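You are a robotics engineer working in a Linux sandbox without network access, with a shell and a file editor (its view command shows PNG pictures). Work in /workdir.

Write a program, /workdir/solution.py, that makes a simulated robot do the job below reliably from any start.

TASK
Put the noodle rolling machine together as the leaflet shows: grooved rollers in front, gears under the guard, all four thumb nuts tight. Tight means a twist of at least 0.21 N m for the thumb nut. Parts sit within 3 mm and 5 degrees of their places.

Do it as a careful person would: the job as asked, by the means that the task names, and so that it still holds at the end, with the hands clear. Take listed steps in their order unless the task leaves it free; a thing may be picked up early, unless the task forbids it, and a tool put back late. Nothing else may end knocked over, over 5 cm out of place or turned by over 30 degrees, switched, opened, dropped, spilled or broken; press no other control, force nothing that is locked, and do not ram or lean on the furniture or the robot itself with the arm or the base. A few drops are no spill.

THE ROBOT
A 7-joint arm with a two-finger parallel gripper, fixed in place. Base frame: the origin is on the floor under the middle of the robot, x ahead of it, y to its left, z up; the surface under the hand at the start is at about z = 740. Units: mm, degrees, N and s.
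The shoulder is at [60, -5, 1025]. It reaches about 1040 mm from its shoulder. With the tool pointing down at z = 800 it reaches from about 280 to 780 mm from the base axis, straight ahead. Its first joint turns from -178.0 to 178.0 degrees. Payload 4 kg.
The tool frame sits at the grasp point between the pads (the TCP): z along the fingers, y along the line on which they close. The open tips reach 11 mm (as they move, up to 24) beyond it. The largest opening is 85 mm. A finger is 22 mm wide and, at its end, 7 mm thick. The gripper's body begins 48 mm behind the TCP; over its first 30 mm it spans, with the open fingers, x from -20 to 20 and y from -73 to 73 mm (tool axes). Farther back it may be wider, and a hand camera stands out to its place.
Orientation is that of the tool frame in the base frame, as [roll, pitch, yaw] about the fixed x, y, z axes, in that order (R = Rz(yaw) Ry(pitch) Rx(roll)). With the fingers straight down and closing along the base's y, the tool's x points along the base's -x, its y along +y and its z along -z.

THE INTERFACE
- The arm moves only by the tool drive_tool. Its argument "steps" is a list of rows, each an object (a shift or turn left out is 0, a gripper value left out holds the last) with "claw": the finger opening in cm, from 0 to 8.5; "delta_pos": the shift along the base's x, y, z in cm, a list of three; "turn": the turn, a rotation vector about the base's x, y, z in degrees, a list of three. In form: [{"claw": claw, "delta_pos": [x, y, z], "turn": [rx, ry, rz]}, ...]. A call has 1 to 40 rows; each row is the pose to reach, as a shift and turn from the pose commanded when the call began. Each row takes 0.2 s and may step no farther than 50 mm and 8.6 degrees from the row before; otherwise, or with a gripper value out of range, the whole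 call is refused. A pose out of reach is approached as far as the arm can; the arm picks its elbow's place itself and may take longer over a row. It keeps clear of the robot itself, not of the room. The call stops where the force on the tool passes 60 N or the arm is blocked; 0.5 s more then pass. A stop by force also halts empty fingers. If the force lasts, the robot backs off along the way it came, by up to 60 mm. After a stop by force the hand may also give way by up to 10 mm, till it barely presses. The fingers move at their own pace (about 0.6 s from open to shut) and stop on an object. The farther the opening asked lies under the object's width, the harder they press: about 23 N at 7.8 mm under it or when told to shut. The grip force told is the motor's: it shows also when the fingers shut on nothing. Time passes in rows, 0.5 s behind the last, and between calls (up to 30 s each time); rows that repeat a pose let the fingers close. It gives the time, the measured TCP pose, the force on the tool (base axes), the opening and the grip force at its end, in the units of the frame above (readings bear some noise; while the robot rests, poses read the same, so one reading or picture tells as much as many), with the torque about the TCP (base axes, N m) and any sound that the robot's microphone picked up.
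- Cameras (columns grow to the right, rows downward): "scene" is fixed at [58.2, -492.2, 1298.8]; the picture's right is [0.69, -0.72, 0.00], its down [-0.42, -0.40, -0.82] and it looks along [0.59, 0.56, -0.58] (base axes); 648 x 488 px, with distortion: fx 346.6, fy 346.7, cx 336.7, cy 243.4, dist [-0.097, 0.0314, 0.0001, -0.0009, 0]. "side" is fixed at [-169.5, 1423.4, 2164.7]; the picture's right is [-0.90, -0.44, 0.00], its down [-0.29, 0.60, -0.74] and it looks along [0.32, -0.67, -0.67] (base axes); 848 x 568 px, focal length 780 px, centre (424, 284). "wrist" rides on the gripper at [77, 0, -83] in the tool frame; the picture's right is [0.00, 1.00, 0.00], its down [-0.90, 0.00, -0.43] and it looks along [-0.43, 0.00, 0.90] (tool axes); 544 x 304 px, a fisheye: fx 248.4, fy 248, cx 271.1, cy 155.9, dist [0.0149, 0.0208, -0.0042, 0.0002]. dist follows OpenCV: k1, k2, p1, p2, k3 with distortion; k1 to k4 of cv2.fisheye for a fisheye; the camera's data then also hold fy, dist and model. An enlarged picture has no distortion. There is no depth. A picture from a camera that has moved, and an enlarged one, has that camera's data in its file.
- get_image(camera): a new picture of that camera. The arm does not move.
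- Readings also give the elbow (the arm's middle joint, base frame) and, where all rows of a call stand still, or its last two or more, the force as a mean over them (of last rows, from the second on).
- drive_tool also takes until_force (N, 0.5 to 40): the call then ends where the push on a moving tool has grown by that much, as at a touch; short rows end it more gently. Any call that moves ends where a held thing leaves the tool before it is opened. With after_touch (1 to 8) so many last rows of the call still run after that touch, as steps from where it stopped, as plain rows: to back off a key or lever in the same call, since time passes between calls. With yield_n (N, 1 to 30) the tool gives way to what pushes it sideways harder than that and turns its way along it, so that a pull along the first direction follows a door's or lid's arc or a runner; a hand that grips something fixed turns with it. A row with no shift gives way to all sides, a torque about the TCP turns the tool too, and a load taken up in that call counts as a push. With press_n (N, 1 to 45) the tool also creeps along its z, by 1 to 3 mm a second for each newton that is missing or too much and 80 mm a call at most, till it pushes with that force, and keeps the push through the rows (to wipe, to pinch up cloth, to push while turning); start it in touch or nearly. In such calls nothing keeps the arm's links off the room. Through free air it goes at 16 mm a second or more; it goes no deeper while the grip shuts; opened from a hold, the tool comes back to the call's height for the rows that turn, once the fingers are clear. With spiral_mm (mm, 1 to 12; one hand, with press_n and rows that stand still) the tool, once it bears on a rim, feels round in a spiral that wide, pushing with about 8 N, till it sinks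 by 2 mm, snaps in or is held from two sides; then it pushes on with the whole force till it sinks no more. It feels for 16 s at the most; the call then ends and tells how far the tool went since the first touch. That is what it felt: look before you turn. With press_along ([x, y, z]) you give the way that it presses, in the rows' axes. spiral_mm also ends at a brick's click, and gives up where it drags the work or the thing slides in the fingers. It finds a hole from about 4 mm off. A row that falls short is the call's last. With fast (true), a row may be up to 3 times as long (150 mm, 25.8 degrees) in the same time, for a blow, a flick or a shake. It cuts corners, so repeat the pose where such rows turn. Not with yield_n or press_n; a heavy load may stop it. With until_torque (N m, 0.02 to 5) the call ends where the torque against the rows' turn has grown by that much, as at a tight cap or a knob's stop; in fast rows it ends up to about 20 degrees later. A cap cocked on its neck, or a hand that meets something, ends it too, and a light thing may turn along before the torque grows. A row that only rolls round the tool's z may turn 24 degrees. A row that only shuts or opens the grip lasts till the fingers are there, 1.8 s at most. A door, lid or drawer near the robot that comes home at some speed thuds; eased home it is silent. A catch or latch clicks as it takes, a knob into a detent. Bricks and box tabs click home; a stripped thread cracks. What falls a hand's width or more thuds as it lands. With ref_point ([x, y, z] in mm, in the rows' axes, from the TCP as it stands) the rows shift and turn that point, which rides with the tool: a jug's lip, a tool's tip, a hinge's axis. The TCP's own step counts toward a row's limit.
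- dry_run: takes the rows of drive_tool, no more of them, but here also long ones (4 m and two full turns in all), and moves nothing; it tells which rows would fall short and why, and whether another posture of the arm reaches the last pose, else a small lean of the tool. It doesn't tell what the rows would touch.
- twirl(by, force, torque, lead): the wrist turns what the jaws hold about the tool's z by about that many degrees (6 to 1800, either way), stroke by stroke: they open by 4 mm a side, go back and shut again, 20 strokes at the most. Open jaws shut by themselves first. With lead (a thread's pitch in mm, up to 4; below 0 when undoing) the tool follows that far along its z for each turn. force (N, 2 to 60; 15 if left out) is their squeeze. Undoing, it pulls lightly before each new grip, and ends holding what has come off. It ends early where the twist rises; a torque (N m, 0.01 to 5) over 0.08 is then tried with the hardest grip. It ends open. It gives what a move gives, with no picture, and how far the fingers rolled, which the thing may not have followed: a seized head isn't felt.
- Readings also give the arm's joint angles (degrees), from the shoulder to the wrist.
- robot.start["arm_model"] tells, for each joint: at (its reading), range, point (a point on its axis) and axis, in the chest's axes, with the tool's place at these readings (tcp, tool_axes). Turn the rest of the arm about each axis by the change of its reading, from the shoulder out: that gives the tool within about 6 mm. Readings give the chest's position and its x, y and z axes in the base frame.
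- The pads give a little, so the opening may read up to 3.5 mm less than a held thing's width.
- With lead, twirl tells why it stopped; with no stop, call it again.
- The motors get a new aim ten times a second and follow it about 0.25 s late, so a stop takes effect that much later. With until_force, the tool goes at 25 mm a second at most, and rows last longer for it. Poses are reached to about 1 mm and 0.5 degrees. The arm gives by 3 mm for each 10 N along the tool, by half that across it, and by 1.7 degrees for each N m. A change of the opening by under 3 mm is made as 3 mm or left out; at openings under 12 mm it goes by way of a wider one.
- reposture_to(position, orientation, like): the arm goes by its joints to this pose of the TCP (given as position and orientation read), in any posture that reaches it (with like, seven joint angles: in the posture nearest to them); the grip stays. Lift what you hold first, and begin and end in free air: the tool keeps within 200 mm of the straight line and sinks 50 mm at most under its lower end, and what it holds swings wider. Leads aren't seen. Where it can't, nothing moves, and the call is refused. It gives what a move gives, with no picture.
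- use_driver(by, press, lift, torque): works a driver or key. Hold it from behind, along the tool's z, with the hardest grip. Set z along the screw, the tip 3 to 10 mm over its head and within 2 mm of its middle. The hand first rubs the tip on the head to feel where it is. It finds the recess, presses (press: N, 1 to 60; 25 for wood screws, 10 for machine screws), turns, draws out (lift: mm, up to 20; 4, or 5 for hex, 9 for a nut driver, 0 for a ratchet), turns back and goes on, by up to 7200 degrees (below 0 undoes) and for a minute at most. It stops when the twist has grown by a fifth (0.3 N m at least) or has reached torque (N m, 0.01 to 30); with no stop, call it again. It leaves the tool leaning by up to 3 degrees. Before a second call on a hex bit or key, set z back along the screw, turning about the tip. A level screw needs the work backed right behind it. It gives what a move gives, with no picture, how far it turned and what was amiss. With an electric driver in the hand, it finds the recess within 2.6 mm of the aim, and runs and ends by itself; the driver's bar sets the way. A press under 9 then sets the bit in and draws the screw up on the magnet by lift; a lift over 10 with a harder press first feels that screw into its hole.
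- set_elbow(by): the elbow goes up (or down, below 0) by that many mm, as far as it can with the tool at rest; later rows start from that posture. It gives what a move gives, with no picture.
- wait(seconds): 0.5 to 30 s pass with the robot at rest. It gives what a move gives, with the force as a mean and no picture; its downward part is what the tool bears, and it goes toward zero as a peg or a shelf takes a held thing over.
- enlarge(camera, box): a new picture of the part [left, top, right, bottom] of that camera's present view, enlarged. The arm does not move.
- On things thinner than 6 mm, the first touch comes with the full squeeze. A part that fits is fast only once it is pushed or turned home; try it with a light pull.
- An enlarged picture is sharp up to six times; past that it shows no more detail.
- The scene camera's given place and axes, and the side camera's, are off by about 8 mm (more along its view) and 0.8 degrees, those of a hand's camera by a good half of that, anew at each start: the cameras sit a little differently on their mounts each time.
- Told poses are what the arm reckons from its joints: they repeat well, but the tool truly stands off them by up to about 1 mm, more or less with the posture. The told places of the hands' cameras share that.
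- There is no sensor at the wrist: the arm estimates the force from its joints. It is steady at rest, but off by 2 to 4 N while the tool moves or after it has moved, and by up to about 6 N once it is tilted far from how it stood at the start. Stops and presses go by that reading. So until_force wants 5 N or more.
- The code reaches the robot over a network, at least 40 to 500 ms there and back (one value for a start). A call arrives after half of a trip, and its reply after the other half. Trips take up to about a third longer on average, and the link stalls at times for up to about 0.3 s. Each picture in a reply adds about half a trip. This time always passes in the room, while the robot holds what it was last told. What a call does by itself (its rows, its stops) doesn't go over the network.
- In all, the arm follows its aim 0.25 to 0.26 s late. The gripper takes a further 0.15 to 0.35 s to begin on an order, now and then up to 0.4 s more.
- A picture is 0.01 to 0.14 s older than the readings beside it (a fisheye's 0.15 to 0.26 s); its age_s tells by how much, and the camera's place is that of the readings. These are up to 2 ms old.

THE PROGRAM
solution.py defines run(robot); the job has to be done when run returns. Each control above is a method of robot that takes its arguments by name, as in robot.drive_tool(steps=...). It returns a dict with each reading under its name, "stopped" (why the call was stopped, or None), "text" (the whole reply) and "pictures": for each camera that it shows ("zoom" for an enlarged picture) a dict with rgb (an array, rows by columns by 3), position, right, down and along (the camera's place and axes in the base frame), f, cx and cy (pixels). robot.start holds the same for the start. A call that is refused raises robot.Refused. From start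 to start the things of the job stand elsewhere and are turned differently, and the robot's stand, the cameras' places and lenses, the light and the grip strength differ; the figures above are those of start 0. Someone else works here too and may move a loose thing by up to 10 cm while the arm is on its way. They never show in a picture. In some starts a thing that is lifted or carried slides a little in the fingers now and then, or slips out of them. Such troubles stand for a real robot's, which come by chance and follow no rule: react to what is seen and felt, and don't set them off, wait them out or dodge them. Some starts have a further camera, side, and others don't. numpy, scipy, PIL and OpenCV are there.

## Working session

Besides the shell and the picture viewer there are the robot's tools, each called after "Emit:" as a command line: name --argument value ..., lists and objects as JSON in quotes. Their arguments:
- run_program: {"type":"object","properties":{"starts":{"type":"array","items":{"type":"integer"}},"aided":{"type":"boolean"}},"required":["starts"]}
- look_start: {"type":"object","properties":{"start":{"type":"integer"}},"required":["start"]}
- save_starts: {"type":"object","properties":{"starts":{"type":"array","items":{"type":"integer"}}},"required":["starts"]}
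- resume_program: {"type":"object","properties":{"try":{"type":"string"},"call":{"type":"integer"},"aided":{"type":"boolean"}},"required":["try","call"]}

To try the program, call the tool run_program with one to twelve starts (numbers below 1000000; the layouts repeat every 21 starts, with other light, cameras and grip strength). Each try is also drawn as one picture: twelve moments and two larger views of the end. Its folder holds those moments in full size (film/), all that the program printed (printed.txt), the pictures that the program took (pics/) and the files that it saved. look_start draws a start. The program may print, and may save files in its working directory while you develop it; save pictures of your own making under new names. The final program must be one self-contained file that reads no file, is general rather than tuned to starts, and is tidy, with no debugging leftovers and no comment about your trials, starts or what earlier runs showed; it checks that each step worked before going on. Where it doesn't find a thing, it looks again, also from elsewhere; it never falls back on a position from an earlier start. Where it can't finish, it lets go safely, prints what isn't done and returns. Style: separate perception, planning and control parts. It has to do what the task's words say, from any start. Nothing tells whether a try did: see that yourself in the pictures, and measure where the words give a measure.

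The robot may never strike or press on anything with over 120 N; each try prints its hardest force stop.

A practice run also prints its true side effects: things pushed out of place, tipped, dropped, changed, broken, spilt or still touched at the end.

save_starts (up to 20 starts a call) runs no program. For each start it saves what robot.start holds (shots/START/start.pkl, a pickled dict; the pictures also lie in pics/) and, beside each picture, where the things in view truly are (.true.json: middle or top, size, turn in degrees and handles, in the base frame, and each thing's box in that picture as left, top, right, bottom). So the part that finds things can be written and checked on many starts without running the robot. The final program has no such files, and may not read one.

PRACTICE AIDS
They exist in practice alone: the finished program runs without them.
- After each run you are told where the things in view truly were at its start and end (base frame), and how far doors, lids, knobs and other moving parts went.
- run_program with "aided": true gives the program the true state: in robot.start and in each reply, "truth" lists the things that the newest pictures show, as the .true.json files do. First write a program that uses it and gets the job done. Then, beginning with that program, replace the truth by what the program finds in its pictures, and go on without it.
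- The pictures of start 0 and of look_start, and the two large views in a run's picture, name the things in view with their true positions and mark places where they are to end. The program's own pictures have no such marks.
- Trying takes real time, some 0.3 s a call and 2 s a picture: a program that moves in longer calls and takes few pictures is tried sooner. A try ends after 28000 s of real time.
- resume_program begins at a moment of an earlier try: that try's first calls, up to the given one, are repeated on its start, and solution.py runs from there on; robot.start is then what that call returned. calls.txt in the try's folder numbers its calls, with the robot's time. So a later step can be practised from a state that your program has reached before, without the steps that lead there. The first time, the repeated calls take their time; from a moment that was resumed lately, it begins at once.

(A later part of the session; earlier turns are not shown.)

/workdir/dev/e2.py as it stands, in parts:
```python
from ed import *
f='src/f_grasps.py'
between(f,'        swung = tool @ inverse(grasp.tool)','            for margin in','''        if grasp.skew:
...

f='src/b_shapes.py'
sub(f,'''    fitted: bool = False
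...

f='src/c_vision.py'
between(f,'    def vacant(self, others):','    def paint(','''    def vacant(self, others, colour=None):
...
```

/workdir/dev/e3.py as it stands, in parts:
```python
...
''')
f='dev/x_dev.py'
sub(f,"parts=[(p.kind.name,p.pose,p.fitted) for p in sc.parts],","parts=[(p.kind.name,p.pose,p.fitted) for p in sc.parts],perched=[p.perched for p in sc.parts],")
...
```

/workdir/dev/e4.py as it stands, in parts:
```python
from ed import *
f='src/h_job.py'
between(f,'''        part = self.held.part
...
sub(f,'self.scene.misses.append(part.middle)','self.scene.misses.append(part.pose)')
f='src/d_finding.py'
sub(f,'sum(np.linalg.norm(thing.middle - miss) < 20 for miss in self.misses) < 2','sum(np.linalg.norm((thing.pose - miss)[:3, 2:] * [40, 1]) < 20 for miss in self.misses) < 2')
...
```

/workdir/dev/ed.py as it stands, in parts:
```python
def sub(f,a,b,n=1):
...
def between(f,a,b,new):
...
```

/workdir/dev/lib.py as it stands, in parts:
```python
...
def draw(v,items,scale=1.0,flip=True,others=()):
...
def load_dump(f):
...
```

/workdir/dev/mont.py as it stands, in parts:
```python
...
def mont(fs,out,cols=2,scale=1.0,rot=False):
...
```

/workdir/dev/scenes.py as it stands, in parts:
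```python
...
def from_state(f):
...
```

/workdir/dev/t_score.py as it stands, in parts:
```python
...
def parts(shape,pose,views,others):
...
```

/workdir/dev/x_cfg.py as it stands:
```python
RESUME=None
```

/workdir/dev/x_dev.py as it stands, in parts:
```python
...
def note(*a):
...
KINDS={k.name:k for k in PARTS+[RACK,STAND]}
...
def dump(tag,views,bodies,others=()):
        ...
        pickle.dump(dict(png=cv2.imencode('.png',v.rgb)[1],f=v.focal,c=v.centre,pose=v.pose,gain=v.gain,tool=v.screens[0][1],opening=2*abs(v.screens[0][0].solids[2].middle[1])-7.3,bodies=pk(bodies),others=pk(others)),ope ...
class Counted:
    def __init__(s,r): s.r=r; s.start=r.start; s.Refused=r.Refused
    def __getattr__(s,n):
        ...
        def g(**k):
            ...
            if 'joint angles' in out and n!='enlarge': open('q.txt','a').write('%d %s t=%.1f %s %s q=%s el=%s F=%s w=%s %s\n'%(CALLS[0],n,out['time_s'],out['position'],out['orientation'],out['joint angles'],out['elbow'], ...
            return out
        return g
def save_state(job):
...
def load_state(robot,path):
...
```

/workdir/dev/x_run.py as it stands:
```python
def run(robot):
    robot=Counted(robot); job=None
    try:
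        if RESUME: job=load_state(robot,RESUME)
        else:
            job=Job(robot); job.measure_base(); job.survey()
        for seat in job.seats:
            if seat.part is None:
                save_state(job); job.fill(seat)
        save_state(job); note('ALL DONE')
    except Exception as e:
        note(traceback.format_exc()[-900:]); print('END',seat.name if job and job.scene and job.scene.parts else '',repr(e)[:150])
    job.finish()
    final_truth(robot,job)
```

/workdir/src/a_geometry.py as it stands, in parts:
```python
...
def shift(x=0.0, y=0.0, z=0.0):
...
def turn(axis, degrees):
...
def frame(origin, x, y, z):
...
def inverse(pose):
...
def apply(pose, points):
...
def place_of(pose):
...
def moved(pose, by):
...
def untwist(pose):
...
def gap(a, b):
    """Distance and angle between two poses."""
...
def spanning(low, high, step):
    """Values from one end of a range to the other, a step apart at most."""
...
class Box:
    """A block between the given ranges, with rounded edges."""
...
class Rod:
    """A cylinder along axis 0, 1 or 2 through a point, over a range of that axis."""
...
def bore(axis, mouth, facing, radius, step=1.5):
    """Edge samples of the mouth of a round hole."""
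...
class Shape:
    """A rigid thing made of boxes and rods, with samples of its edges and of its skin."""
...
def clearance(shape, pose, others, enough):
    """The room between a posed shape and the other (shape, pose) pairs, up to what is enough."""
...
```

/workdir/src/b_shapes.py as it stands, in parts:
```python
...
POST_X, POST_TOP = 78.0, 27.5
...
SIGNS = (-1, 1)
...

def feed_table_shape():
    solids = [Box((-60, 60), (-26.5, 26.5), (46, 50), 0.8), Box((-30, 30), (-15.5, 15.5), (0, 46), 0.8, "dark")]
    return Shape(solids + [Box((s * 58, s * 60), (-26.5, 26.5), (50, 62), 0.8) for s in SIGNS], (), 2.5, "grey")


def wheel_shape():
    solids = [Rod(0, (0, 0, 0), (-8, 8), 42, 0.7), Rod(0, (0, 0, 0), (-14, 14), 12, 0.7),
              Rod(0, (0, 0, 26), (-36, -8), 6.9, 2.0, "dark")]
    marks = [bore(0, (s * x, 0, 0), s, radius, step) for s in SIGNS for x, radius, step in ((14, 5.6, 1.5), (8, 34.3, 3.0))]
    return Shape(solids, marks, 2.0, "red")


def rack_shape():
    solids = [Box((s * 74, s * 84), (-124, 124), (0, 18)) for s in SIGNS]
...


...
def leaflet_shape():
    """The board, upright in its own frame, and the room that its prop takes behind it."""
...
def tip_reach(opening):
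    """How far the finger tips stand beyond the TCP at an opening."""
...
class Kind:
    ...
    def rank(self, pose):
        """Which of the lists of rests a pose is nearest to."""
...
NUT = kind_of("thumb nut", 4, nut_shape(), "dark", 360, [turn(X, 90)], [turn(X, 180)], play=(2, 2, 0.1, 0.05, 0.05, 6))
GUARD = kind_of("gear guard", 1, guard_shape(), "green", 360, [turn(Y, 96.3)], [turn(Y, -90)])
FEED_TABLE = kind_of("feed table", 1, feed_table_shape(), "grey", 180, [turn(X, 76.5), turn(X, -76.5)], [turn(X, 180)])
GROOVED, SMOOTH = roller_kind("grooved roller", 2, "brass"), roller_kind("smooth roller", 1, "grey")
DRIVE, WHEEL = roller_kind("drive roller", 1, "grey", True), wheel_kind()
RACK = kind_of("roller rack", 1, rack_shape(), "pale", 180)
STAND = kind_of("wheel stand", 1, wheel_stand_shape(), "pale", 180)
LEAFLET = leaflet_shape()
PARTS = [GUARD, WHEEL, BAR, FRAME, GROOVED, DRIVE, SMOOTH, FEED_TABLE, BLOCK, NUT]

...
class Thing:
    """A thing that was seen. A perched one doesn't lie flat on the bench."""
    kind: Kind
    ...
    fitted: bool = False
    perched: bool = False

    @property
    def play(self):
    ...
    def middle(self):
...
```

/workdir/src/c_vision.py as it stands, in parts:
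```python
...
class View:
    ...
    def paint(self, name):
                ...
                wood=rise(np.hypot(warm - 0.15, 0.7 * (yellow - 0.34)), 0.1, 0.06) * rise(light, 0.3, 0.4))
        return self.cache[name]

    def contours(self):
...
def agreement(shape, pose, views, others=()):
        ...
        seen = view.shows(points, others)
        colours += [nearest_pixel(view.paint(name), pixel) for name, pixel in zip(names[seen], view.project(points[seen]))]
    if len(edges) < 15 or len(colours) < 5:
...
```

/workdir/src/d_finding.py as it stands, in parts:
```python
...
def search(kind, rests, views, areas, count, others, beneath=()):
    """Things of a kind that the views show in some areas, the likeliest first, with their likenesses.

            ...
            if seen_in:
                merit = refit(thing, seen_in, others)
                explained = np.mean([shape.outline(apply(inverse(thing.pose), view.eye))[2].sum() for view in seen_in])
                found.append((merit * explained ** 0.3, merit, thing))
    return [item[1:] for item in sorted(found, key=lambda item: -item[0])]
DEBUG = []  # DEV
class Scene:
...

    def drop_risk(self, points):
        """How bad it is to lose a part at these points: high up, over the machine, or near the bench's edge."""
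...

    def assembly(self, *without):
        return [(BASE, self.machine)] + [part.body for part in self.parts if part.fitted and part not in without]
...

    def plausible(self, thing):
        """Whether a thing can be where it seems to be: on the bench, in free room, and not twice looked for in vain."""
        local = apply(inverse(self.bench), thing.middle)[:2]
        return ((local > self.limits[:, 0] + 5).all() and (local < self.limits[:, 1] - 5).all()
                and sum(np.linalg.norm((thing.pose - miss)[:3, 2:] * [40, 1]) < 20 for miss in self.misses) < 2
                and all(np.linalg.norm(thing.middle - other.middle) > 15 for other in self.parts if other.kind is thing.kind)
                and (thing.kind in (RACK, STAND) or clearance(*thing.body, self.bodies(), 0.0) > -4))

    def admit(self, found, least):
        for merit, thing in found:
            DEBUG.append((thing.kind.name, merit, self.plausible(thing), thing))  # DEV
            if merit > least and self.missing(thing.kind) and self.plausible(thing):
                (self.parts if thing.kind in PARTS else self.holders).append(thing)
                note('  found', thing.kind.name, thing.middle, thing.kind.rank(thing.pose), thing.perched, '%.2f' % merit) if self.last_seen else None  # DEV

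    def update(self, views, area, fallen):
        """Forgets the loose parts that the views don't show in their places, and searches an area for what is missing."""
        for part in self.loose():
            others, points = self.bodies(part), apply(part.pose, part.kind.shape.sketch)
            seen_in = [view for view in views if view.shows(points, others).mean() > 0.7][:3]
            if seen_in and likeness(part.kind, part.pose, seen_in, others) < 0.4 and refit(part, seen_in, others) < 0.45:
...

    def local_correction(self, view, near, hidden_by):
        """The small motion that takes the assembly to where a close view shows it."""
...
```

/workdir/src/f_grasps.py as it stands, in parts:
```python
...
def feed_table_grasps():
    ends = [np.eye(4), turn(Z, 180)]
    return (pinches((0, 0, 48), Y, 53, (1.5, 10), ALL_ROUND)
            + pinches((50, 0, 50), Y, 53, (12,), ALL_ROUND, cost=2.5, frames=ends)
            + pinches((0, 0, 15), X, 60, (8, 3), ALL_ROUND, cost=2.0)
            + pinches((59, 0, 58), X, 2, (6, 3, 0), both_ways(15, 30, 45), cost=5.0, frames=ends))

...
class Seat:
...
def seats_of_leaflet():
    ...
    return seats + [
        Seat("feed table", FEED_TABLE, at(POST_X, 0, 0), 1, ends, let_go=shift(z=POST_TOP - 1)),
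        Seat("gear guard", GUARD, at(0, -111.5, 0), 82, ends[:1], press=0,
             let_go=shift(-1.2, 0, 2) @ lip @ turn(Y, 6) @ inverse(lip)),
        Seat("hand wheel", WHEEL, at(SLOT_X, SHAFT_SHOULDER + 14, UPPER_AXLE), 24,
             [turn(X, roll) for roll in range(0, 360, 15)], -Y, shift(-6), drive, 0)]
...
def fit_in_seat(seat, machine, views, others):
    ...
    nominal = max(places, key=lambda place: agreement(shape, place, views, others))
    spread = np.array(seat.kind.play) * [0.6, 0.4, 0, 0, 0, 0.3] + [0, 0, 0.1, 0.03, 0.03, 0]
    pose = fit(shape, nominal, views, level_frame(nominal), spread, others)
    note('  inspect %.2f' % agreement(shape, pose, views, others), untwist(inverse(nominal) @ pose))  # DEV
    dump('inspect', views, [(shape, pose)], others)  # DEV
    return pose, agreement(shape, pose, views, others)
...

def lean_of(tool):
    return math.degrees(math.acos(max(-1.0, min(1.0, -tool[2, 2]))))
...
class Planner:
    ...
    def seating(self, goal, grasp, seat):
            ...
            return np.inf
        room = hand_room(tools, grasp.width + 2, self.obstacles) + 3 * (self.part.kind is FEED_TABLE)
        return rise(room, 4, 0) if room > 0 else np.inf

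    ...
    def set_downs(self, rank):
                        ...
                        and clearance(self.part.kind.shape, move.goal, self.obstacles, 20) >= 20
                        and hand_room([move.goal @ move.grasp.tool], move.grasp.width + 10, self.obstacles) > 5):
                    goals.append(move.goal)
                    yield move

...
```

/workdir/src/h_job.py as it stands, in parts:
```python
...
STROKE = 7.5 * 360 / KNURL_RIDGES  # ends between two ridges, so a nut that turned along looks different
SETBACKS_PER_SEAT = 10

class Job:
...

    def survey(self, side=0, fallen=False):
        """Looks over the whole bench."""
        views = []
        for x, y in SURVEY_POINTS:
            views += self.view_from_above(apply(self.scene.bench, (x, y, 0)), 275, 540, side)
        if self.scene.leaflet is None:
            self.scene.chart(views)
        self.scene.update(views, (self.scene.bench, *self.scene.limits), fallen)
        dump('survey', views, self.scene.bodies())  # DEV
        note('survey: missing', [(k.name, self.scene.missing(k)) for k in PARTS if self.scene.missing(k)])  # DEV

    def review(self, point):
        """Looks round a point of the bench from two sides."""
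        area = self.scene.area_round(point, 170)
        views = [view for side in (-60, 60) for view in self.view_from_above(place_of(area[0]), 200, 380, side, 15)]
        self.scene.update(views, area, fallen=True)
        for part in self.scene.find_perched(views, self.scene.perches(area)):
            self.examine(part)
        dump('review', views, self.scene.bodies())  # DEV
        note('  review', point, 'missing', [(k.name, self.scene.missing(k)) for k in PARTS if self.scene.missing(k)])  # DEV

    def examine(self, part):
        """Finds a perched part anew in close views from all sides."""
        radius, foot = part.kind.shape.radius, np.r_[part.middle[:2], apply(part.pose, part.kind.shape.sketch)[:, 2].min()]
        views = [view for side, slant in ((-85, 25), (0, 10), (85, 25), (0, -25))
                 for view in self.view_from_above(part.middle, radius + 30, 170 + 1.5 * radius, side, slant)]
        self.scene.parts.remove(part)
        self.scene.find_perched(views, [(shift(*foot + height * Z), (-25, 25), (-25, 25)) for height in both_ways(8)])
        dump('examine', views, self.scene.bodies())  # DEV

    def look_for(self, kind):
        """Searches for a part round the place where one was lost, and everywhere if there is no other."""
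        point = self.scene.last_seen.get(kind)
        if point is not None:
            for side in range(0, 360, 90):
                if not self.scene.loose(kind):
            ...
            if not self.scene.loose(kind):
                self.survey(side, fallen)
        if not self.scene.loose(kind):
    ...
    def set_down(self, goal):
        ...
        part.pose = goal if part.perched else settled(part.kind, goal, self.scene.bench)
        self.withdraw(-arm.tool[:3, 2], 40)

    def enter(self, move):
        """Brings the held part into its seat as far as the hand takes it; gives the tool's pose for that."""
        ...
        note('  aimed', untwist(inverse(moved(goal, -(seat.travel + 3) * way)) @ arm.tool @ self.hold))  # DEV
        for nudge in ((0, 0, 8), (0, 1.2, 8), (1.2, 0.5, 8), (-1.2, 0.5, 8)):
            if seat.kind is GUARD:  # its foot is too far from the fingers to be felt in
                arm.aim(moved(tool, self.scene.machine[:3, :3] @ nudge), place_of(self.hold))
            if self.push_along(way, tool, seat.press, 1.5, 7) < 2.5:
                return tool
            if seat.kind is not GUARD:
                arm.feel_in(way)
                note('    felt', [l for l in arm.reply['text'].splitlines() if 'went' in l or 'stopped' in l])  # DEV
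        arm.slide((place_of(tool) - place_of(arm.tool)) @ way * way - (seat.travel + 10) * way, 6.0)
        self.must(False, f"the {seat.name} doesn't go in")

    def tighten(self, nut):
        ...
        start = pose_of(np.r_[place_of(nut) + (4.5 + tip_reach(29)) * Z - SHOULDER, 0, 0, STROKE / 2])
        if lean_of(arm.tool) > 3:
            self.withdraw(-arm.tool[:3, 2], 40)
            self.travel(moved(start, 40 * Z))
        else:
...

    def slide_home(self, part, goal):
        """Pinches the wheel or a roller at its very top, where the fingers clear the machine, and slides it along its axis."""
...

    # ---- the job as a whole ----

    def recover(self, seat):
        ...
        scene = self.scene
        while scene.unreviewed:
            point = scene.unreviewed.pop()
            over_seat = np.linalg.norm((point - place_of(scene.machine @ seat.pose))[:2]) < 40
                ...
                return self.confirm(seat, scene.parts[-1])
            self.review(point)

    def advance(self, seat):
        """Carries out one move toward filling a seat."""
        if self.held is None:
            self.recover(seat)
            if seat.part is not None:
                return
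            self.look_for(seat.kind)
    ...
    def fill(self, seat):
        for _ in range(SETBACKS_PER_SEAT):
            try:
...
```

View /workdir/pics/a.png

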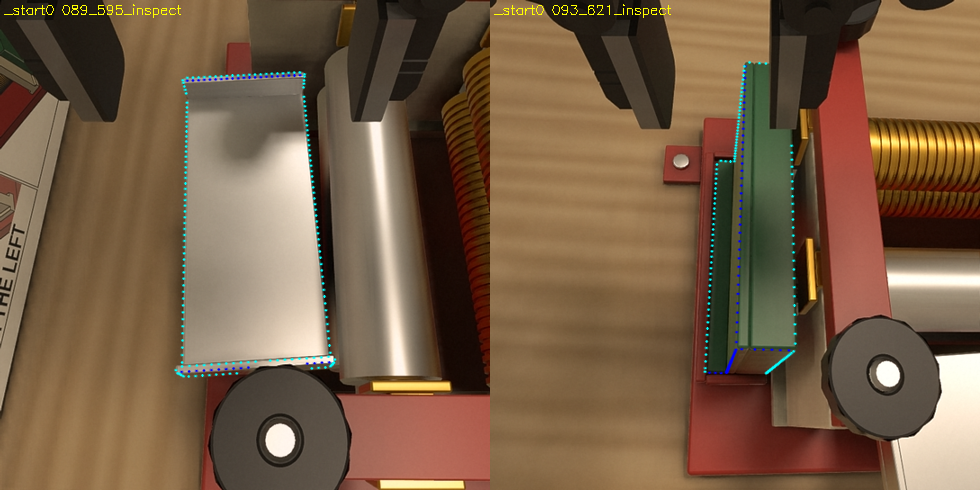

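```bash
cd /workdir; rm -rf src_026; cp -r src src_026; cd dev; cat > e5.py <<'E'
from ed import *
B,C,D,F,H='src/b_shapes.py','src/c_vision.py','src/d_finding.py','src/f_grasps.py','src/h_job.py'
between(B,'def feed_table_shape','def rack_shape','''def feed_table_shape():
    solids = [Box((-60.2, 60.2), (-26.1, 26.1), (45.2, 50), 0.8), Box((-30.2, 30.2), (-15.3, 15.3), (0, 45.2), 0.8, "dark")]
    return Shape(solids + [Box((s * 57.5, s * 60.1), (-26.4, 26.4), (50, 62), 0.5) for s in SIGNS], (), 2.5, "grey")


def wheel_shape():
    solids = [Rod(0, (0, 0, 0), (-8, 8), 41.9, 0.7), Rod(0, (0, 0, 0), (-13, 13), 11.9, 0.7),
              Rod(0, (0, 0, 25.8), (-36.5, -8), 6.8, 2.0, "dark")]
    marks = [bore(0, (s * x, 0, 0), s, radius, step) for s in SIGNS for x, radius, step in ((13, 5.3, 1.5), (8, 34.1, 3.0))]
    return Shape(solids, marks, 2.0, "red")


''')
sub(B,'''LEAFLET = leaflet_shape()
''','''LEAFLET, ROLLERS = leaflet_shape(), (GROOVED, SMOOTH, DRIVE)
''')
sub(B,'''    """A thing that was seen. A perched one doesn't lie flat on the bench."""''','''    """A thing that was seen, and how well it matched. A perched one doesn't lie flat on the bench."""''')
sub(B,'''    perched: bool = False
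''','''    perched: bool = False
    merit: float = 1.0
''')
# polished steel mirrors the bench
sub(C,'''        return self.cache[name]
''','''            self.cache["polished"] = np.maximum(self.cache["grey"], 0.5 * self.cache["wood"])  # it may mirror the bench
        return self.cache[name]
''')
sub(C,'''        colours += [nearest_pixel(view.paint(name), pixel) for name, pixel in zip(names[seen], view.project(points[seen]))]''',
'''        colours += [nearest_pixel(view.paint("polished" if name == "grey" else name), pixel)
                    for name, pixel in zip(names[seen], view.project(points[seen]))]''')
# search
sub(D,'''the likeliest first, with their likenesses.''','''the likeliest first.''')
sub(D,'''                merit = refit(thing, seen_in, others)
''','''                thing.merit = refit(thing, seen_in, others)
''')
sub(D,'''found.append((merit * explained ** 0.3, merit, thing))
    return [item[1:] for item in sorted(found, key=lambda item: -item[0])]''','''found.append((thing.merit * explained ** 0.3, thing))
    return [thing for _, thing in sorted(found, key=lambda item: -item[0])]''')
between(D,'    def plausible','    def update','''    def plausible(self, thing):
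        """Whether a thing can be where it seems to be: on the bench, in free room, and not twice looked for in vain."""
        local, behind = (apply(inverse(level_frame(pose)), thing.middle)[:2] for pose in (self.bench, self.leaflet))
        return ((local > self.limits[:, 0] + 5).all() and (local < self.limits[:, 1] - 5).all()
                and not (behind[0] > 15 and abs(behind[1]) < 205)
                and sum(np.linalg.norm((thing.pose - miss)[:3, 2:] * [40, 1]) < 20 for miss in self.misses) < 2
                and all(np.linalg.norm(thing.middle - other.middle) > 15 for other in self.parts if other.kind is thing.kind)
                and (thing.kind in (RACK, STAND) or clearance(*thing.body, self.bodies(), 0.0) > -4))

    def admit(self, found, least):
        """Takes over the things found that match well enough, as long as some are missing; gives the new parts."""
        known = len(self.parts)
        for thing in found:
            DEBUG.append((thing.kind.name, thing.merit, self.plausible(thing), thing))  # DEV
            if thing.merit > least and self.missing(thing.kind) and self.plausible(thing):
                (self.parts if thing.kind in PARTS else self.holders).append(thing)
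                note('  found', thing.kind.name, thing.middle, thing.kind.rank(thing.pose), thing.perched, 'm%d' % (100 * thing.merit)) if self.last_seen else None  # DEV
        return self.parts[known:]

''')
between(D,'    def update','    def local_correction','''    def prune(self, views):
        """Forgets the loose parts that the views don't show in their places."""
        for part in self.loose():
            others, points = self.bodies(part), apply(part.pose, part.kind.shape.sketch)
            seen_in = [view for view in views if view.shows(points, others).mean() > 0.7][:3]
            if seen_in and likeness(part.kind, part.pose, seen_in, others) < 0.4 and refit(part, seen_in, others) < 0.45:
                note('  gone', part.kind.name, part.middle)  # DEV
                self.forget(part, part.middle)

    def find_flat(self, views, area, fallen):
        """Searches an area of the bench for what is missing, and gives the parts found."""
        found = []
        for kind in PARTS[:7] + [RACK, STAND] * (not self.parts) + PARTS[7:]:
            if self.missing(kind):
                rests = sum(kind.rests, []) if fallen or kind is WHEEL else kind.rests[0]
                found += self.admit(search(kind, rests, views, [area], self.missing(kind), self.bodies()), 0.55 if fallen else 0.45)
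        return found

    def search_perched(self, kind, views, areas):
        beside = [(LEAFLET, self.leaflet)] + [part.body for part in self.loose()]
        return search(kind, kind.leaning, views, areas, self.missing(kind), beside,
                      self.assembly() + [holder.body for holder in self.holders])

    def find_perched(self, views, area):
        """Searches just over an area, and on the machine, for missing parts that lean or lie on something."""
        levels = ([(area[0] @ shift(z=height), *area[1:]) for height in (3, 15)]
                  + [(self.machine @ shift(z=height), (-90, 100), (-125, 115)) for height in (45, 70, 90, 110)])
        return [part for kind in PARTS if self.missing(kind) for part in self.admit(self.search_perched(kind, views, levels), 0.62)]

    def reconsider(self, part, views):
        """Puts in a part's stead what close views show of its kind there, flat or perched; that may be nothing."""
        self.parts.remove(part)
        kind, lowest = part.kind, apply(part.pose, part.kind.shape.sketch)[:, 2].min()
        flat, *raised = ((shift(*part.middle[:2], height), (-25, 25), (-25, 25))
                         for height in (self.bench[2, 3], lowest - 8, lowest, lowest + 8))
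        found = search(kind, sum(kind.rests, []), views, [flat], 1, self.bodies()) + self.search_perched(kind, views, raised)
        part.merit = refit(part, views, self.bodies())
        if not self.admit(sorted(found + [part], key=lambda thing: 0.05 * thing.perched - thing.merit), 0.65):
            self.misses += [part.pose] * 2

''')
# planning
sub(F,'53, (1.5, 10), ALL_ROUND)','53, (4.5, 10), ALL_ROUND)')
sub(F,'pinches((59, 0, 58), X, 2, (6, 3, 0)','pinches((58.8, 0, 58), X, 2.6, (6, 3, 0)')
sub(F,'at(POST_X, 0, 0), 1, ends, let_go=shift(z=POST_TOP - 1)),','at(POST_X, 0, 0), 5, ends, let_go=shift(z=POST_TOP - 5) @ turn(X, -4)),')
sub(F,'SHAFT_SHOULDER + 14,','SHAFT_SHOULDER + 13.5,')
sub(F,' + 3 * (self.part.kind is FEED_TABLE)\n',' + 2 * (self.part.kind is FEED_TABLE)\n')
sub(F,'''    spread = np.array(seat.kind.play) * [0.6, 0.4, 0, 0, 0, 0.3] + [0, 0, 0.1, 0.03, 0.03, 0]
    pose = fit(shape, nominal, views, level_frame(nominal), spread, others)
''','''    spread = np.array(seat.kind.play) * [0.6, 0.4, 0, 0, 0, 0.3] + [0, 0, 0.1, 0.03, 0.03, 0]
    pose = max((fit(shape, nominal @ shift(along), views, level_frame(nominal), spread, others)
                for along in (both_ways(5) if seat.kind in ROLLERS else [0])), key=lambda place: agreement(shape, place, views, others))
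''')
sub(F,'''def lean_of(tool):''','''def run_out(kind, pose):
    """The poses that a part may pass once it is set down: the wheel rolls on until its handle hangs lowest."""
    if kind is not WHEEL or abs(pose[2, 0]) > 0.3:
        return []
    angle = math.atan2(pose[2, 1], -pose[2, 2])
    return [moved(pose @ turn(X, math.degrees(roll)), 42 * roll * np.cross(pose[:3, 0], Z))
            for roll in spanning(-0.15 * angle, 1.15 * angle, 0.6)]


def lean_of(tool):''')
sub(F,'''move.grasp.width + 10, self.obstacles) > 5):''','''move.grasp.width + 10, self.obstacles) > 5
                        and all(clearance(self.part.kind.shape, pose, self.obstacles, 8) >= 8 and self.scene.inland(place_of(pose)) > 60
                                for pose in run_out(self.part.kind, move.goal))):''')
between(D,'    def drop_risk','    def assembly','''    def inland(self, points):
        """How far points are from the bench's edge."""
        local = apply(inverse(self.bench), points)[..., :2]
        return np.minimum(local - self.limits[:, 0], self.limits[:, 1] - local).min(-1)

    def drop_risk(self, points):
        """How bad it is to lose a part at these points: high up, over the machine, or near the bench's edge."""
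        local = apply(inverse(self.bench), points)
        beside = np.max(np.abs(local[:, :2]) - [75, 95], axis=1)
        return 20 * rise(self.inland(points), 90, 0) + 3 * rise(beside, 30, 0) + local[:, 2] / 60

''')
sub(D,'''        local, behind = (apply(inverse(level_frame(pose)), thing.middle)[:2] for pose in (self.bench, self.leaflet))
        return ((local > self.limits[:, 0] + 5).all() and (local < self.limits[:, 1] - 5).all()
                and not (behind[0] > 15 and abs(behind[1]) < 205)
''','''        behind, aside, _ = apply(inverse(level_frame(self.leaflet)), thing.middle)
        return (self.inland(thing.middle) > 5 and (behind < 15 or abs(aside) > 205)
''')
# job
sub(H,'SETBACKS_PER_SEAT = 10','MOVES_PER_SEAT = 16')
sub(H,'range(SETBACKS_PER_SEAT)','range(MOVES_PER_SEAT)')
between(H,'    def survey','    def look_for','''    def survey(self, side=0, fallen=False):
        """Looks over the whole bench, and gives the parts that are newly found."""
        views = []
        for x, y in SURVEY_POINTS:
            views += self.view_from_above(apply(self.scene.bench, (x, y, 0)), 275, 540, side)
        if self.scene.leaflet is None:
            self.scene.chart(views)
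        self.scene.prune(views)
        found = self.scene.find_flat(views, (self.scene.bench, *self.scene.limits), fallen)
        dump('survey', views, self.scene.bodies())  # DEV
        note('survey: missing', [(k.name, self.scene.missing(k)) for k in PARTS if self.scene.missing(k)])  # DEV
        return found

    def review(self, point):
        """Looks round a point of the bench from two sides."""
        area = self.scene.area_round(point, 170)
        views = [view for side in (-60, 60) for view in self.view_from_above(place_of(area[0]), 200, 380, side, 15)]
        self.scene.prune(views)
        dump('review', views, self.scene.bodies())  # DEV
        self.examine(self.scene.find_flat(views, area, fallen=True))
        self.examine(self.scene.find_perched(views, area))
        note('  review', point, 'missing', [(k.name, self.scene.missing(k)) for k in PARTS if self.scene.missing(k)])  # DEV

    def examine(self, parts):
        """Looks closely, from all sides, at those of some newly found parts that aren't beyond doubt."""
        for part in parts:
            if part.perched or part.merit < 0.82:
                radius = part.kind.shape.radius
                views = [view for side, slant in ((-85, 25), (0, 10), (85, 25), (0, -25))
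                         for view in self.view_from_above(part.middle, radius + 30, 170 + 1.5 * radius, side, slant)]
                dump('examine', views, self.scene.bodies())  # DEV
                if views:
                    self.scene.reconsider(part, views)

''')
sub(H,'                self.survey(side, fallen)','                self.examine(self.survey(side, fallen))')
sub(H,'''        self.withdraw(-arm.tool[:3, 2], 40)

    def enter''','''        self.withdraw(-arm.tool[:3, 2], 80)
        self.observe(part)

    def enter''')
sub(H,'''            if self.push_along(way, tool, seat.press, 1.5, 7) < 2.5:
                return tool
''','''            left = self.push_along(way, tool, seat.press, 1.5, 7)
            if left < (7 if seat.kind in ROLLERS else 2.5):
                return tool
''')
sub(H,'''        for nudge in ((0, 0, 8)''','''        axis = self.scene.machine[:3, 1]
        for nudge in ((0, 0, 8)''')
sub(H,'''  # DEV
        arm.slide((place_of(tool) - place_of(arm.tool)) @ way''','''  # DEV
            if seat.kind in ROLLERS:  # the slots don't hold it along its axis
                arm.slide((place_of(tool) - place_of(arm.tool)) @ axis * axis, 1.5, until_force=7)
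        arm.slide((place_of(tool) - place_of(arm.tool)) @ way''')
sub(H,'''        if lean_of(arm.tool) > 3:
            self.withdraw(-arm.tool[:3, 2], 40)
''','''        if lean_of(arm.tool) > 3 or gap(arm.tool, start)[0] > 25:
            self.withdraw(-arm.tool[:3, 2], 40)
            arm.set_opening(40)
''')
between(H,'    def slide_home','    # ---- the job as a whole','''    def come_down(self, place, closing, opening):
        """Lowers the upright tool to a place, its fingers closing along a line; gives that pose."""
        tool = min((frame(place, np.cross(s * closing, -Z), s * closing, -Z) for s in SIGNS), key=lambda pose: Posture(pose).strain())
        self.arm.set_opening(opening)
        self.travel(way_out(tool, Z, hand_cloud(opening), self.surroundings(), 40))
        self.arm.aim(moved(tool, 10 * Z), np.zeros(3))
        self.arm.slide(-10 * Z, 3.0, until_force=8)
        return tool

    def slide_home(self, part, goal):
        """Pinches the wheel or a roller at its very top, where the fingers clear the machine, and slides it along its axis."""
        arm, axis = self.arm, self.scene.machine[:3, 1]
        closing, width, height = (axis, 16, 36.5) if part.kind is WHEEL else (np.cross(axis, Z), 32, -2)
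        rest = (place_of(goal) - place_of(part.pose)) @ axis
        tool = self.come_down(place_of(part.pose) + (height + tip_reach(width)) * Z, closing, width + 9)
        arm.set_opening(0)
        note('  home', arm.opening, rest, untwist(inverse(tool) @ arm.tool), arm.force)  # DEV
        for _ in range(2):
            self.push_along(np.sign(rest) * axis, moved(tool, rest * axis), 0.3, 1.5, 7)
        arm.set_opening(width + 5)
        self.withdraw(Z, 60)

    def square_table(self, goal):
        """Pushes on the feed table's rear edge with both fingers, which turns it square on its post."""
        back, left = self.scene.machine[:3, :2].T
        tool = self.come_down(place_of(goal) + (26 + 11 + 10) * back + (41 + tip_reach(76)) * Z, left, 76)
        self.push_along(-back, moved(tool, -10 * back), 0.8, 1.5, 6)
        self.arm.slide(8 * back, 4.0)
        self.withdraw(Z, 80)

    def install(self, move):
        arm, seat, part, machine = self.arm, move.seat, move.part, self.scene.machine
        tool = self.enter(move)
        if seat.kind is GUARD:
            tool = moved(tool, -3.3 * machine[:3, 1])  # snug against the rail
            arm.aim(tool, place_of(self.hold))
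            self.push_along(-Z, tool, 2.7, 1.0, 5)
        self.release(move.grasp.width + {FEED_TABLE: 5, GUARD: 6}.get(seat.kind, 8))
        nominal = machine @ seat.nominal(machine, part.pose)
        if seat.kind is NUT:
            return self.fasten(seat, part)
        if seat.kind is WHEEL:
            self.withdraw(-arm.tool[:3, 2], 30)
            self.slide_home(part, nominal)
            part.pose = nominal
        else:
            part.pose = nominal
            self.withdraw(-arm.tool[:3, 2], 60)
        self.confirm(seat, part)

    def fasten(self, seat, nut):
        """Makes tight a nut that sits on its stud."""
        nut.pose = shift(*nut.pose[:2, 3], (self.scene.machine @ seat.pose)[2, 3])
        tight = any(self.tighten(nut.pose) for _ in range(2))
        self.withdraw(Z, 60)
        if not tight:
            self.scene.forget(nut, nut.middle)
            raise Setback(f"the {seat.name} doesn't get tight")
        self.confirm(seat, nut)

    def confirm(self, seat, part):
        """Checks that a part is in its seat, and sets right what is only out along its axis or turned on its post."""
        for tries_left in (2, 1, 0):
            pose = self.seen_seated(seat, part)
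            if pose is None:
                self.scene.forget(part, part.middle)
                raise Setback(f"the {seat.name} isn't seen in its place")
            part.pose, nominal = pose, self.scene.machine @ seat.nominal(self.scene.machine, pose)
            distance, angle = gap(nominal, pose)
            if tries_left and seat.kind in (WHEEL, *ROLLERS) and abs((inverse(nominal) @ pose)[0, 3]) > 1.6:
                self.slide_home(part, nominal)
            elif tries_left and seat.kind is FEED_TABLE and angle > 2:
                self.square_table(nominal)
            else:
                break
        if distance > 3 or (angle > 5 and seat.kind is not NUT):
            raise Setback(f"the {seat.name} is out of its place")
        seat.part, part.fitted = part, True

''')
sub(H,'''        while scene.unreviewed:
''','''        while scene.unreviewed and any(map(scene.missing, PARTS)):
''')
sub(H,'''            self.review(point)

    def advance''','''            self.review(point)
        scene.unreviewed = []
        for nut in scene.loose(NUT) if seat.kind is NUT else []:
            offset = inverse(scene.machine @ seat.pose) @ nut.pose
            if np.linalg.norm(offset[:2, 3]) < 4 and offset[2, 3] < 9.5 and offset[2, 2] > 0.9:
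                return self.fasten(seat, nut)

    def advance''')
X='dev/x_dev.py'
sub(X,'''            return out
''','''            if out.get('truth') and JOB and JOB[0].scene and JOB[0].scene.leaflet is not None: track(out['truth'])
            return out
''')
sub(X,'class Counted:','''JOB=[]; TR={}
def track(t):
    job=JOB[0]; M=job.scene.machine
    for k in (t['things'] if isinstance(t,dict) else t):
        if k['name'] not in KINDS: continue
        c=apply(inverse(M),k['centre']); d,s=min(((c-apply(s.pose,s.kind.shape.middle),s) for s in job.seats if s.kind.name==k['name']),key=lambda x:np.linalg.norm(x[0]))
        if np.linalg.norm(d)<9 and ('roller' in s.name or s.kind in (GUARD,WHEEL,FEED_TABLE)) and TR.get(s.name)!=k['centre']:
            TR[s.name]=k['centre']; open('track.txt','a').write('%d %s %s %s\\n'%(CALLS[0],s.name,d.round(1),k.get('yaw')))
class Counted:''')
sub('dev/x_run.py','job=load_state(robot,RESUME)','job=load_state(robot,RESUME); JOB.append(job)')
sub('dev/x_run.py','job=Job(robot); job.measure','job=Job(robot); JOB.append(job); job.measure')
E
python e5.py && cat > t_rev.py <<'E'
from scenes import *
NM={id(k.shape):k for k in PARTS+[RACK,STAND]}
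def scene_at(run,call,tag='review'):
    fs=sorted(glob.glob(f'/workdir/runs/{run}/d/*_{call}_{tag}.pkl')); D=[load_dump(f) for f in fs]
    st=max((f for f in glob.glob(f'/workdir/runs/{run}/s/*.pkl') if int(os.path.basename(f)[:-4])<=call),key=lambda f:int(os.path.basename(f)[:-4]))
    sc=from_state(st)[0]; fitted=[p for p in sc.parts if p.fitted]
    sc.parts=[Thing(NM[id(s)],p,any(gap(p,q.pose)[0]<3 for q in fitted)) for s,p in D[0][1] if id(s) in NM and NM[id(s)] in PARTS]
    return sc,[d[0] for d in D]
if __name__=='__main__':
  ims=[]
  for a in sys.argv[1:]:
    run,call,*drop=a.split(':'); tag=glob.glob(f'/workdir/runs/{run}/d/*_{call}_[re]*.pkl')[0][:-4].split('_')[-1]; sc,views=scene_at(run,int(call),tag)
    d=views[0].pose[:3,2]; pt=np.mean([v.eye+v.pose[:3,:3]@np.r_[(v.size/2-v.centre)/v.focal,1]*(760-v.eye[2])/(v.pose[:3,:3]@np.r_[(v.size/2-v.centre)/v.focal,1])[2] for v in views],0)
    for d in drop:
        P=[p for p in sc.parts if d in p.kind.name and not p.fitted]
        if P and not sc.missing(P[0].kind): sc.parts.remove(min(P,key=lambda p:np.linalg.norm(p.middle-pt)))
    area=sc.area_round(pt,170); DEBUG.clear(); t0=time.time(); n=len(sc.parts); new=sc.find_flat(views,area,True); t1=time.time(); k=len(DEBUG); new+=sc.find_perched(views,area); k2=len(DEBUG)
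    if tag=='examine' and new: sc.reconsider(new[0],views)
    fm=lambda L:[(round(m,2),int(p)) for _,m,p,t in L][:5]
    print(a,tag,'%.0f %.0f s'%(t1-t0,time.time()-t1),fm(DEBUG[:k]),'perched',fm(DEBUG[k:k2]),'again',fm(DEBUG[k2:]),[(t.kind.name,t.middle.round(),t.pose[2,:3]) for t in sc.parts[n:]],flush=True)
    for t in sc.parts[n:]:
        if t.perched:
          for v in views:
            im=draw(v,[t.body],2,False,sc.bodies(t)); u=v.project(t.middle)*2; r=int(2.8*t.kind.shape.radius/v.grain(t.middle))+20
            ims.append(cv2.resize(cv2.getRectSubPix(im,(2*r,2*r),tuple(map(float,u))),(260,260)))
  if ims: mont(ims,'/workdir/pics/a.png',6)
E
export OMP_NUM_THREADS=1; (timeout 560 python t_rev.py 026_start4:{639,648,841,911,921,957}:feed 026_start15:{564,583,588,642,667}:feed 026_start0:{515,564}:feed > o1.txt 2>&1 & timeout 560 python t_rev.py 026_start4:{116,134,179}:frame > o2.txt 2>&1; wait); cat o1.txt o2.txt; ls ../runs/026_start4/d | sed -n 12,45p | tr '\n' ' '
```

```text
026_start4:639:feed review 1 0 s [(0.88, 1), (0.88, 0), (0.88, 0), (0.22, 0), (0.22, 0)] perched [] again [] [('feed table', array([513., 255., 771.]), array([ 0., -0.,  1.]))]
026_start4:648:feed review 1 0 s [(0.91, 1), (0.9, 0), (0.28, 1), (0.2, 0), (0.18, 0)] perched [] again [] [('feed table', array([513., 255., 771.]), array([ 0., -0.,  1.]))]
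026_start4:841:feed review 2 0 s [(0.58, 1), (0.61, 1), (0.49, 1), (0.46, 1), (0.41, 1)] perched [] again [] [('feed table', array([611., 434., 771.]), array([ 0.,  0., -1.]))]
026_start4:911:feed review 2 13 s [(0.55, 1), (0.48, 1), (0.43, 1), (0.4, 1), (0.39, 1)] perched [(0.57, 1), (0.51, 1), (0.46, 1), (0.44, 1), (0.39, 1)] again [] []
026_start4:921:feed review 2 0 s [(0.64, 1), (0.35, 0), (0.35, 0), (0.35, 1), (0.29, 0)] perched [] again [] [('feed table', array([692., 446., 771.]), array([0., 0., 1.]))]
026_start4:957:feed review 1 0 s [(0.6, 1), (0.59, 0), (0.57, 0), (0.57, 0), (0.45, 0)] perched [] again [] [('feed table', array([777., 494., 771.]), array([-0.,  0.,  1.]))]
026_start15:564:feed review 1 0 s [(0.84, 1), (0.45, 0), (0.39, 0), (0.21, 1), (0.19, 1)] perched [] again [] [('feed table', array([569., 456., 763.]), array([-0.  ,  0.97,  0.23]))]
026_start15:583:feed review 1 0 s [(0.89, 1), (0.89, 0), (0.62, 1), (0.56, 1), (0.5, 1)] perched [] again [] [('feed table', array([569., 456., 762.]), array([0.  , 0.97, 0.23]))]
026_start15:588:feed review 1 6 s [(0.74, 0), (0.62, 0), (0.39, 0), (0.39, 0), (0.38, 0)] perched [(0.75, 0), (0.69, 0), (0.74, 0), (0.72, 0), (0.69, 0)] again [] []
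026_start15:642:feed review 1 0 s [(0.87, 1), (0.43, 1), (0.42, 1), (0.41, 0), (0.4, 0)] perched [] again [] [('feed table', array([569., 456., 762.]), array([0.  , 0.97, 0.24]))]
026_start15:667:feed review 1 5 s [(0.78, 0), (0.75, 0), (0.65, 0), (0.57, 0), (0.56, 0)] perched [(0.85, 0), (0.8, 0), (0.79, 0), (0.79, 0), (0.79, 0)] again [] []
026_start0:515:feed review 1 0 s [(0.93, 1), (0.48, 1), (0.1, 1), (0.08, 1), (0.07, 1)] perched [] again [] [('feed table', array([624., 420., 762.]), array([-0.  , -0.97,  0.23]))]
026_start0:564:feed review 1 0 s [(0.86, 1), (0.86, 0), (0.86, 0), (0.19, 1), (0.1, 1)] perched [] again [] [('feed table', array([ 408., -344.,  762.]), array([ 0.  , -0.97,  0.23]))]
026_start4:116:frame examine 0 19 s [] perched [(0.51, 1), (0.5, 1), (0.48, 1), (0.47, 1), (0.47, 1)] again [] []
026_start4:134:frame review 0 5 s [] perched [(0.73, 1), (0.64, 1), (0.66, 1), (0.64, 1), (0.6, 0)] again [] [('side frame', array([425., 482., 806.]), array([-0.54, -0.04,  0.84]))]
026_start4:179:frame examine 0 25 s [] perched [(0.95, 1), (0.58, 0), (0.56, 0), (0.56, 0), (0.54, 0)] again [(0.95, 1), (0.95, 0), (0.95, 0), (0.94, 0), (0.93, 0)] [('side frame', array([425., 474., 804.]), array([-0.56, -0.03,  0.83]))]
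012_67_examine.pkl 013_67_examine.pkl 014_67_review.pkl 015_67_review.pkl 016_71_see.pkl 017_77_hold.pkl 018_78_machine.pkl 019_85_inspect.pkl 020_89_see.pkl 021_95_inspect.pkl 022_97_inspect.pkl 023_100_inspect.pkl 024_116_examine.pkl 025_116_examine.pkl 026_116_examine.pkl 027_116_examine.pkl 028_116_review.pkl 029_116_review.pkl 030_121_review.pkl 031_121_review.pkl 032_134_examine.pkl 033_134_examine.pkl 034_134_examine.pkl 035_134_examine.pkl 036_134_review.pkl 037_134_review.pkl 038_149_examine.pkl 039_149_examine.pkl 040_149_examine.pkl 041_149_examine.pkl 042_149_review.pkl 043_149_review.pkl 044_153_see.pkl 045_159_inspect.pkl 
```

```bash
cd /workdir; ls; ls dev; wc -l src/*; ls runs | tail -20; free -m
```

```text
dev
pics
runs
shots
solution.py
src
src_024
src_026
start0
b.sh
ba.py
base.py
base_fit.pkl
bases.pkl
build.py
chk.py
e1.py
e2.py
e3.py
e4.py
e5.py
ed.py
fit_base.py
fit_parts.py
found0.pkl
found1.pkl
found14.pkl
found17.pkl
found19.pkl
found2.pkl
found4.pkl
found5.pkl
found7.pkl
found8.pkl
lib.py
log12.pkl
mont.py
o1.txt
o2.txt
rect.py
scenes.py
show.py
show2.py
sumlog.py
t1.py
t2.py
t3.py
t4.py
t5.py
t6.py
t_base.py
t_det.py
t_dims.py
t_knurl.py
t_lay.py
t_mem.py
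t_mount.py
t_nut.py
t_plan.py
t_rev.py
t_roll.py
t_score.py
x_cfg.py
x_dev.py
x_elbow.py
x_exp.py
x_noise.py
x_run.py
x_survey.py
   263 src/a_geometry.py
   224 src/b_shapes.py
   285 src/c_vision.py
   313 src/d_finding.py
   170 src/e_reach.py
   397 src/f_grasps.py
   161 src/g_arm.py
   516 src/h_job.py
  2329 total
024_start8
025_start0
025_start10
025_start13
025_start14
025_start15
025_start16
025_start18
025_start2
025_start4
025_start6
025_start7
025_start8
026_start0
026_start13
026_start15
026_start16
026_start2
026_start4
026_start7
               total        used        free      shared  buff/cache   available
Mem:            3984         356        3472          13         388        3628
Swap:              0           0           0
```

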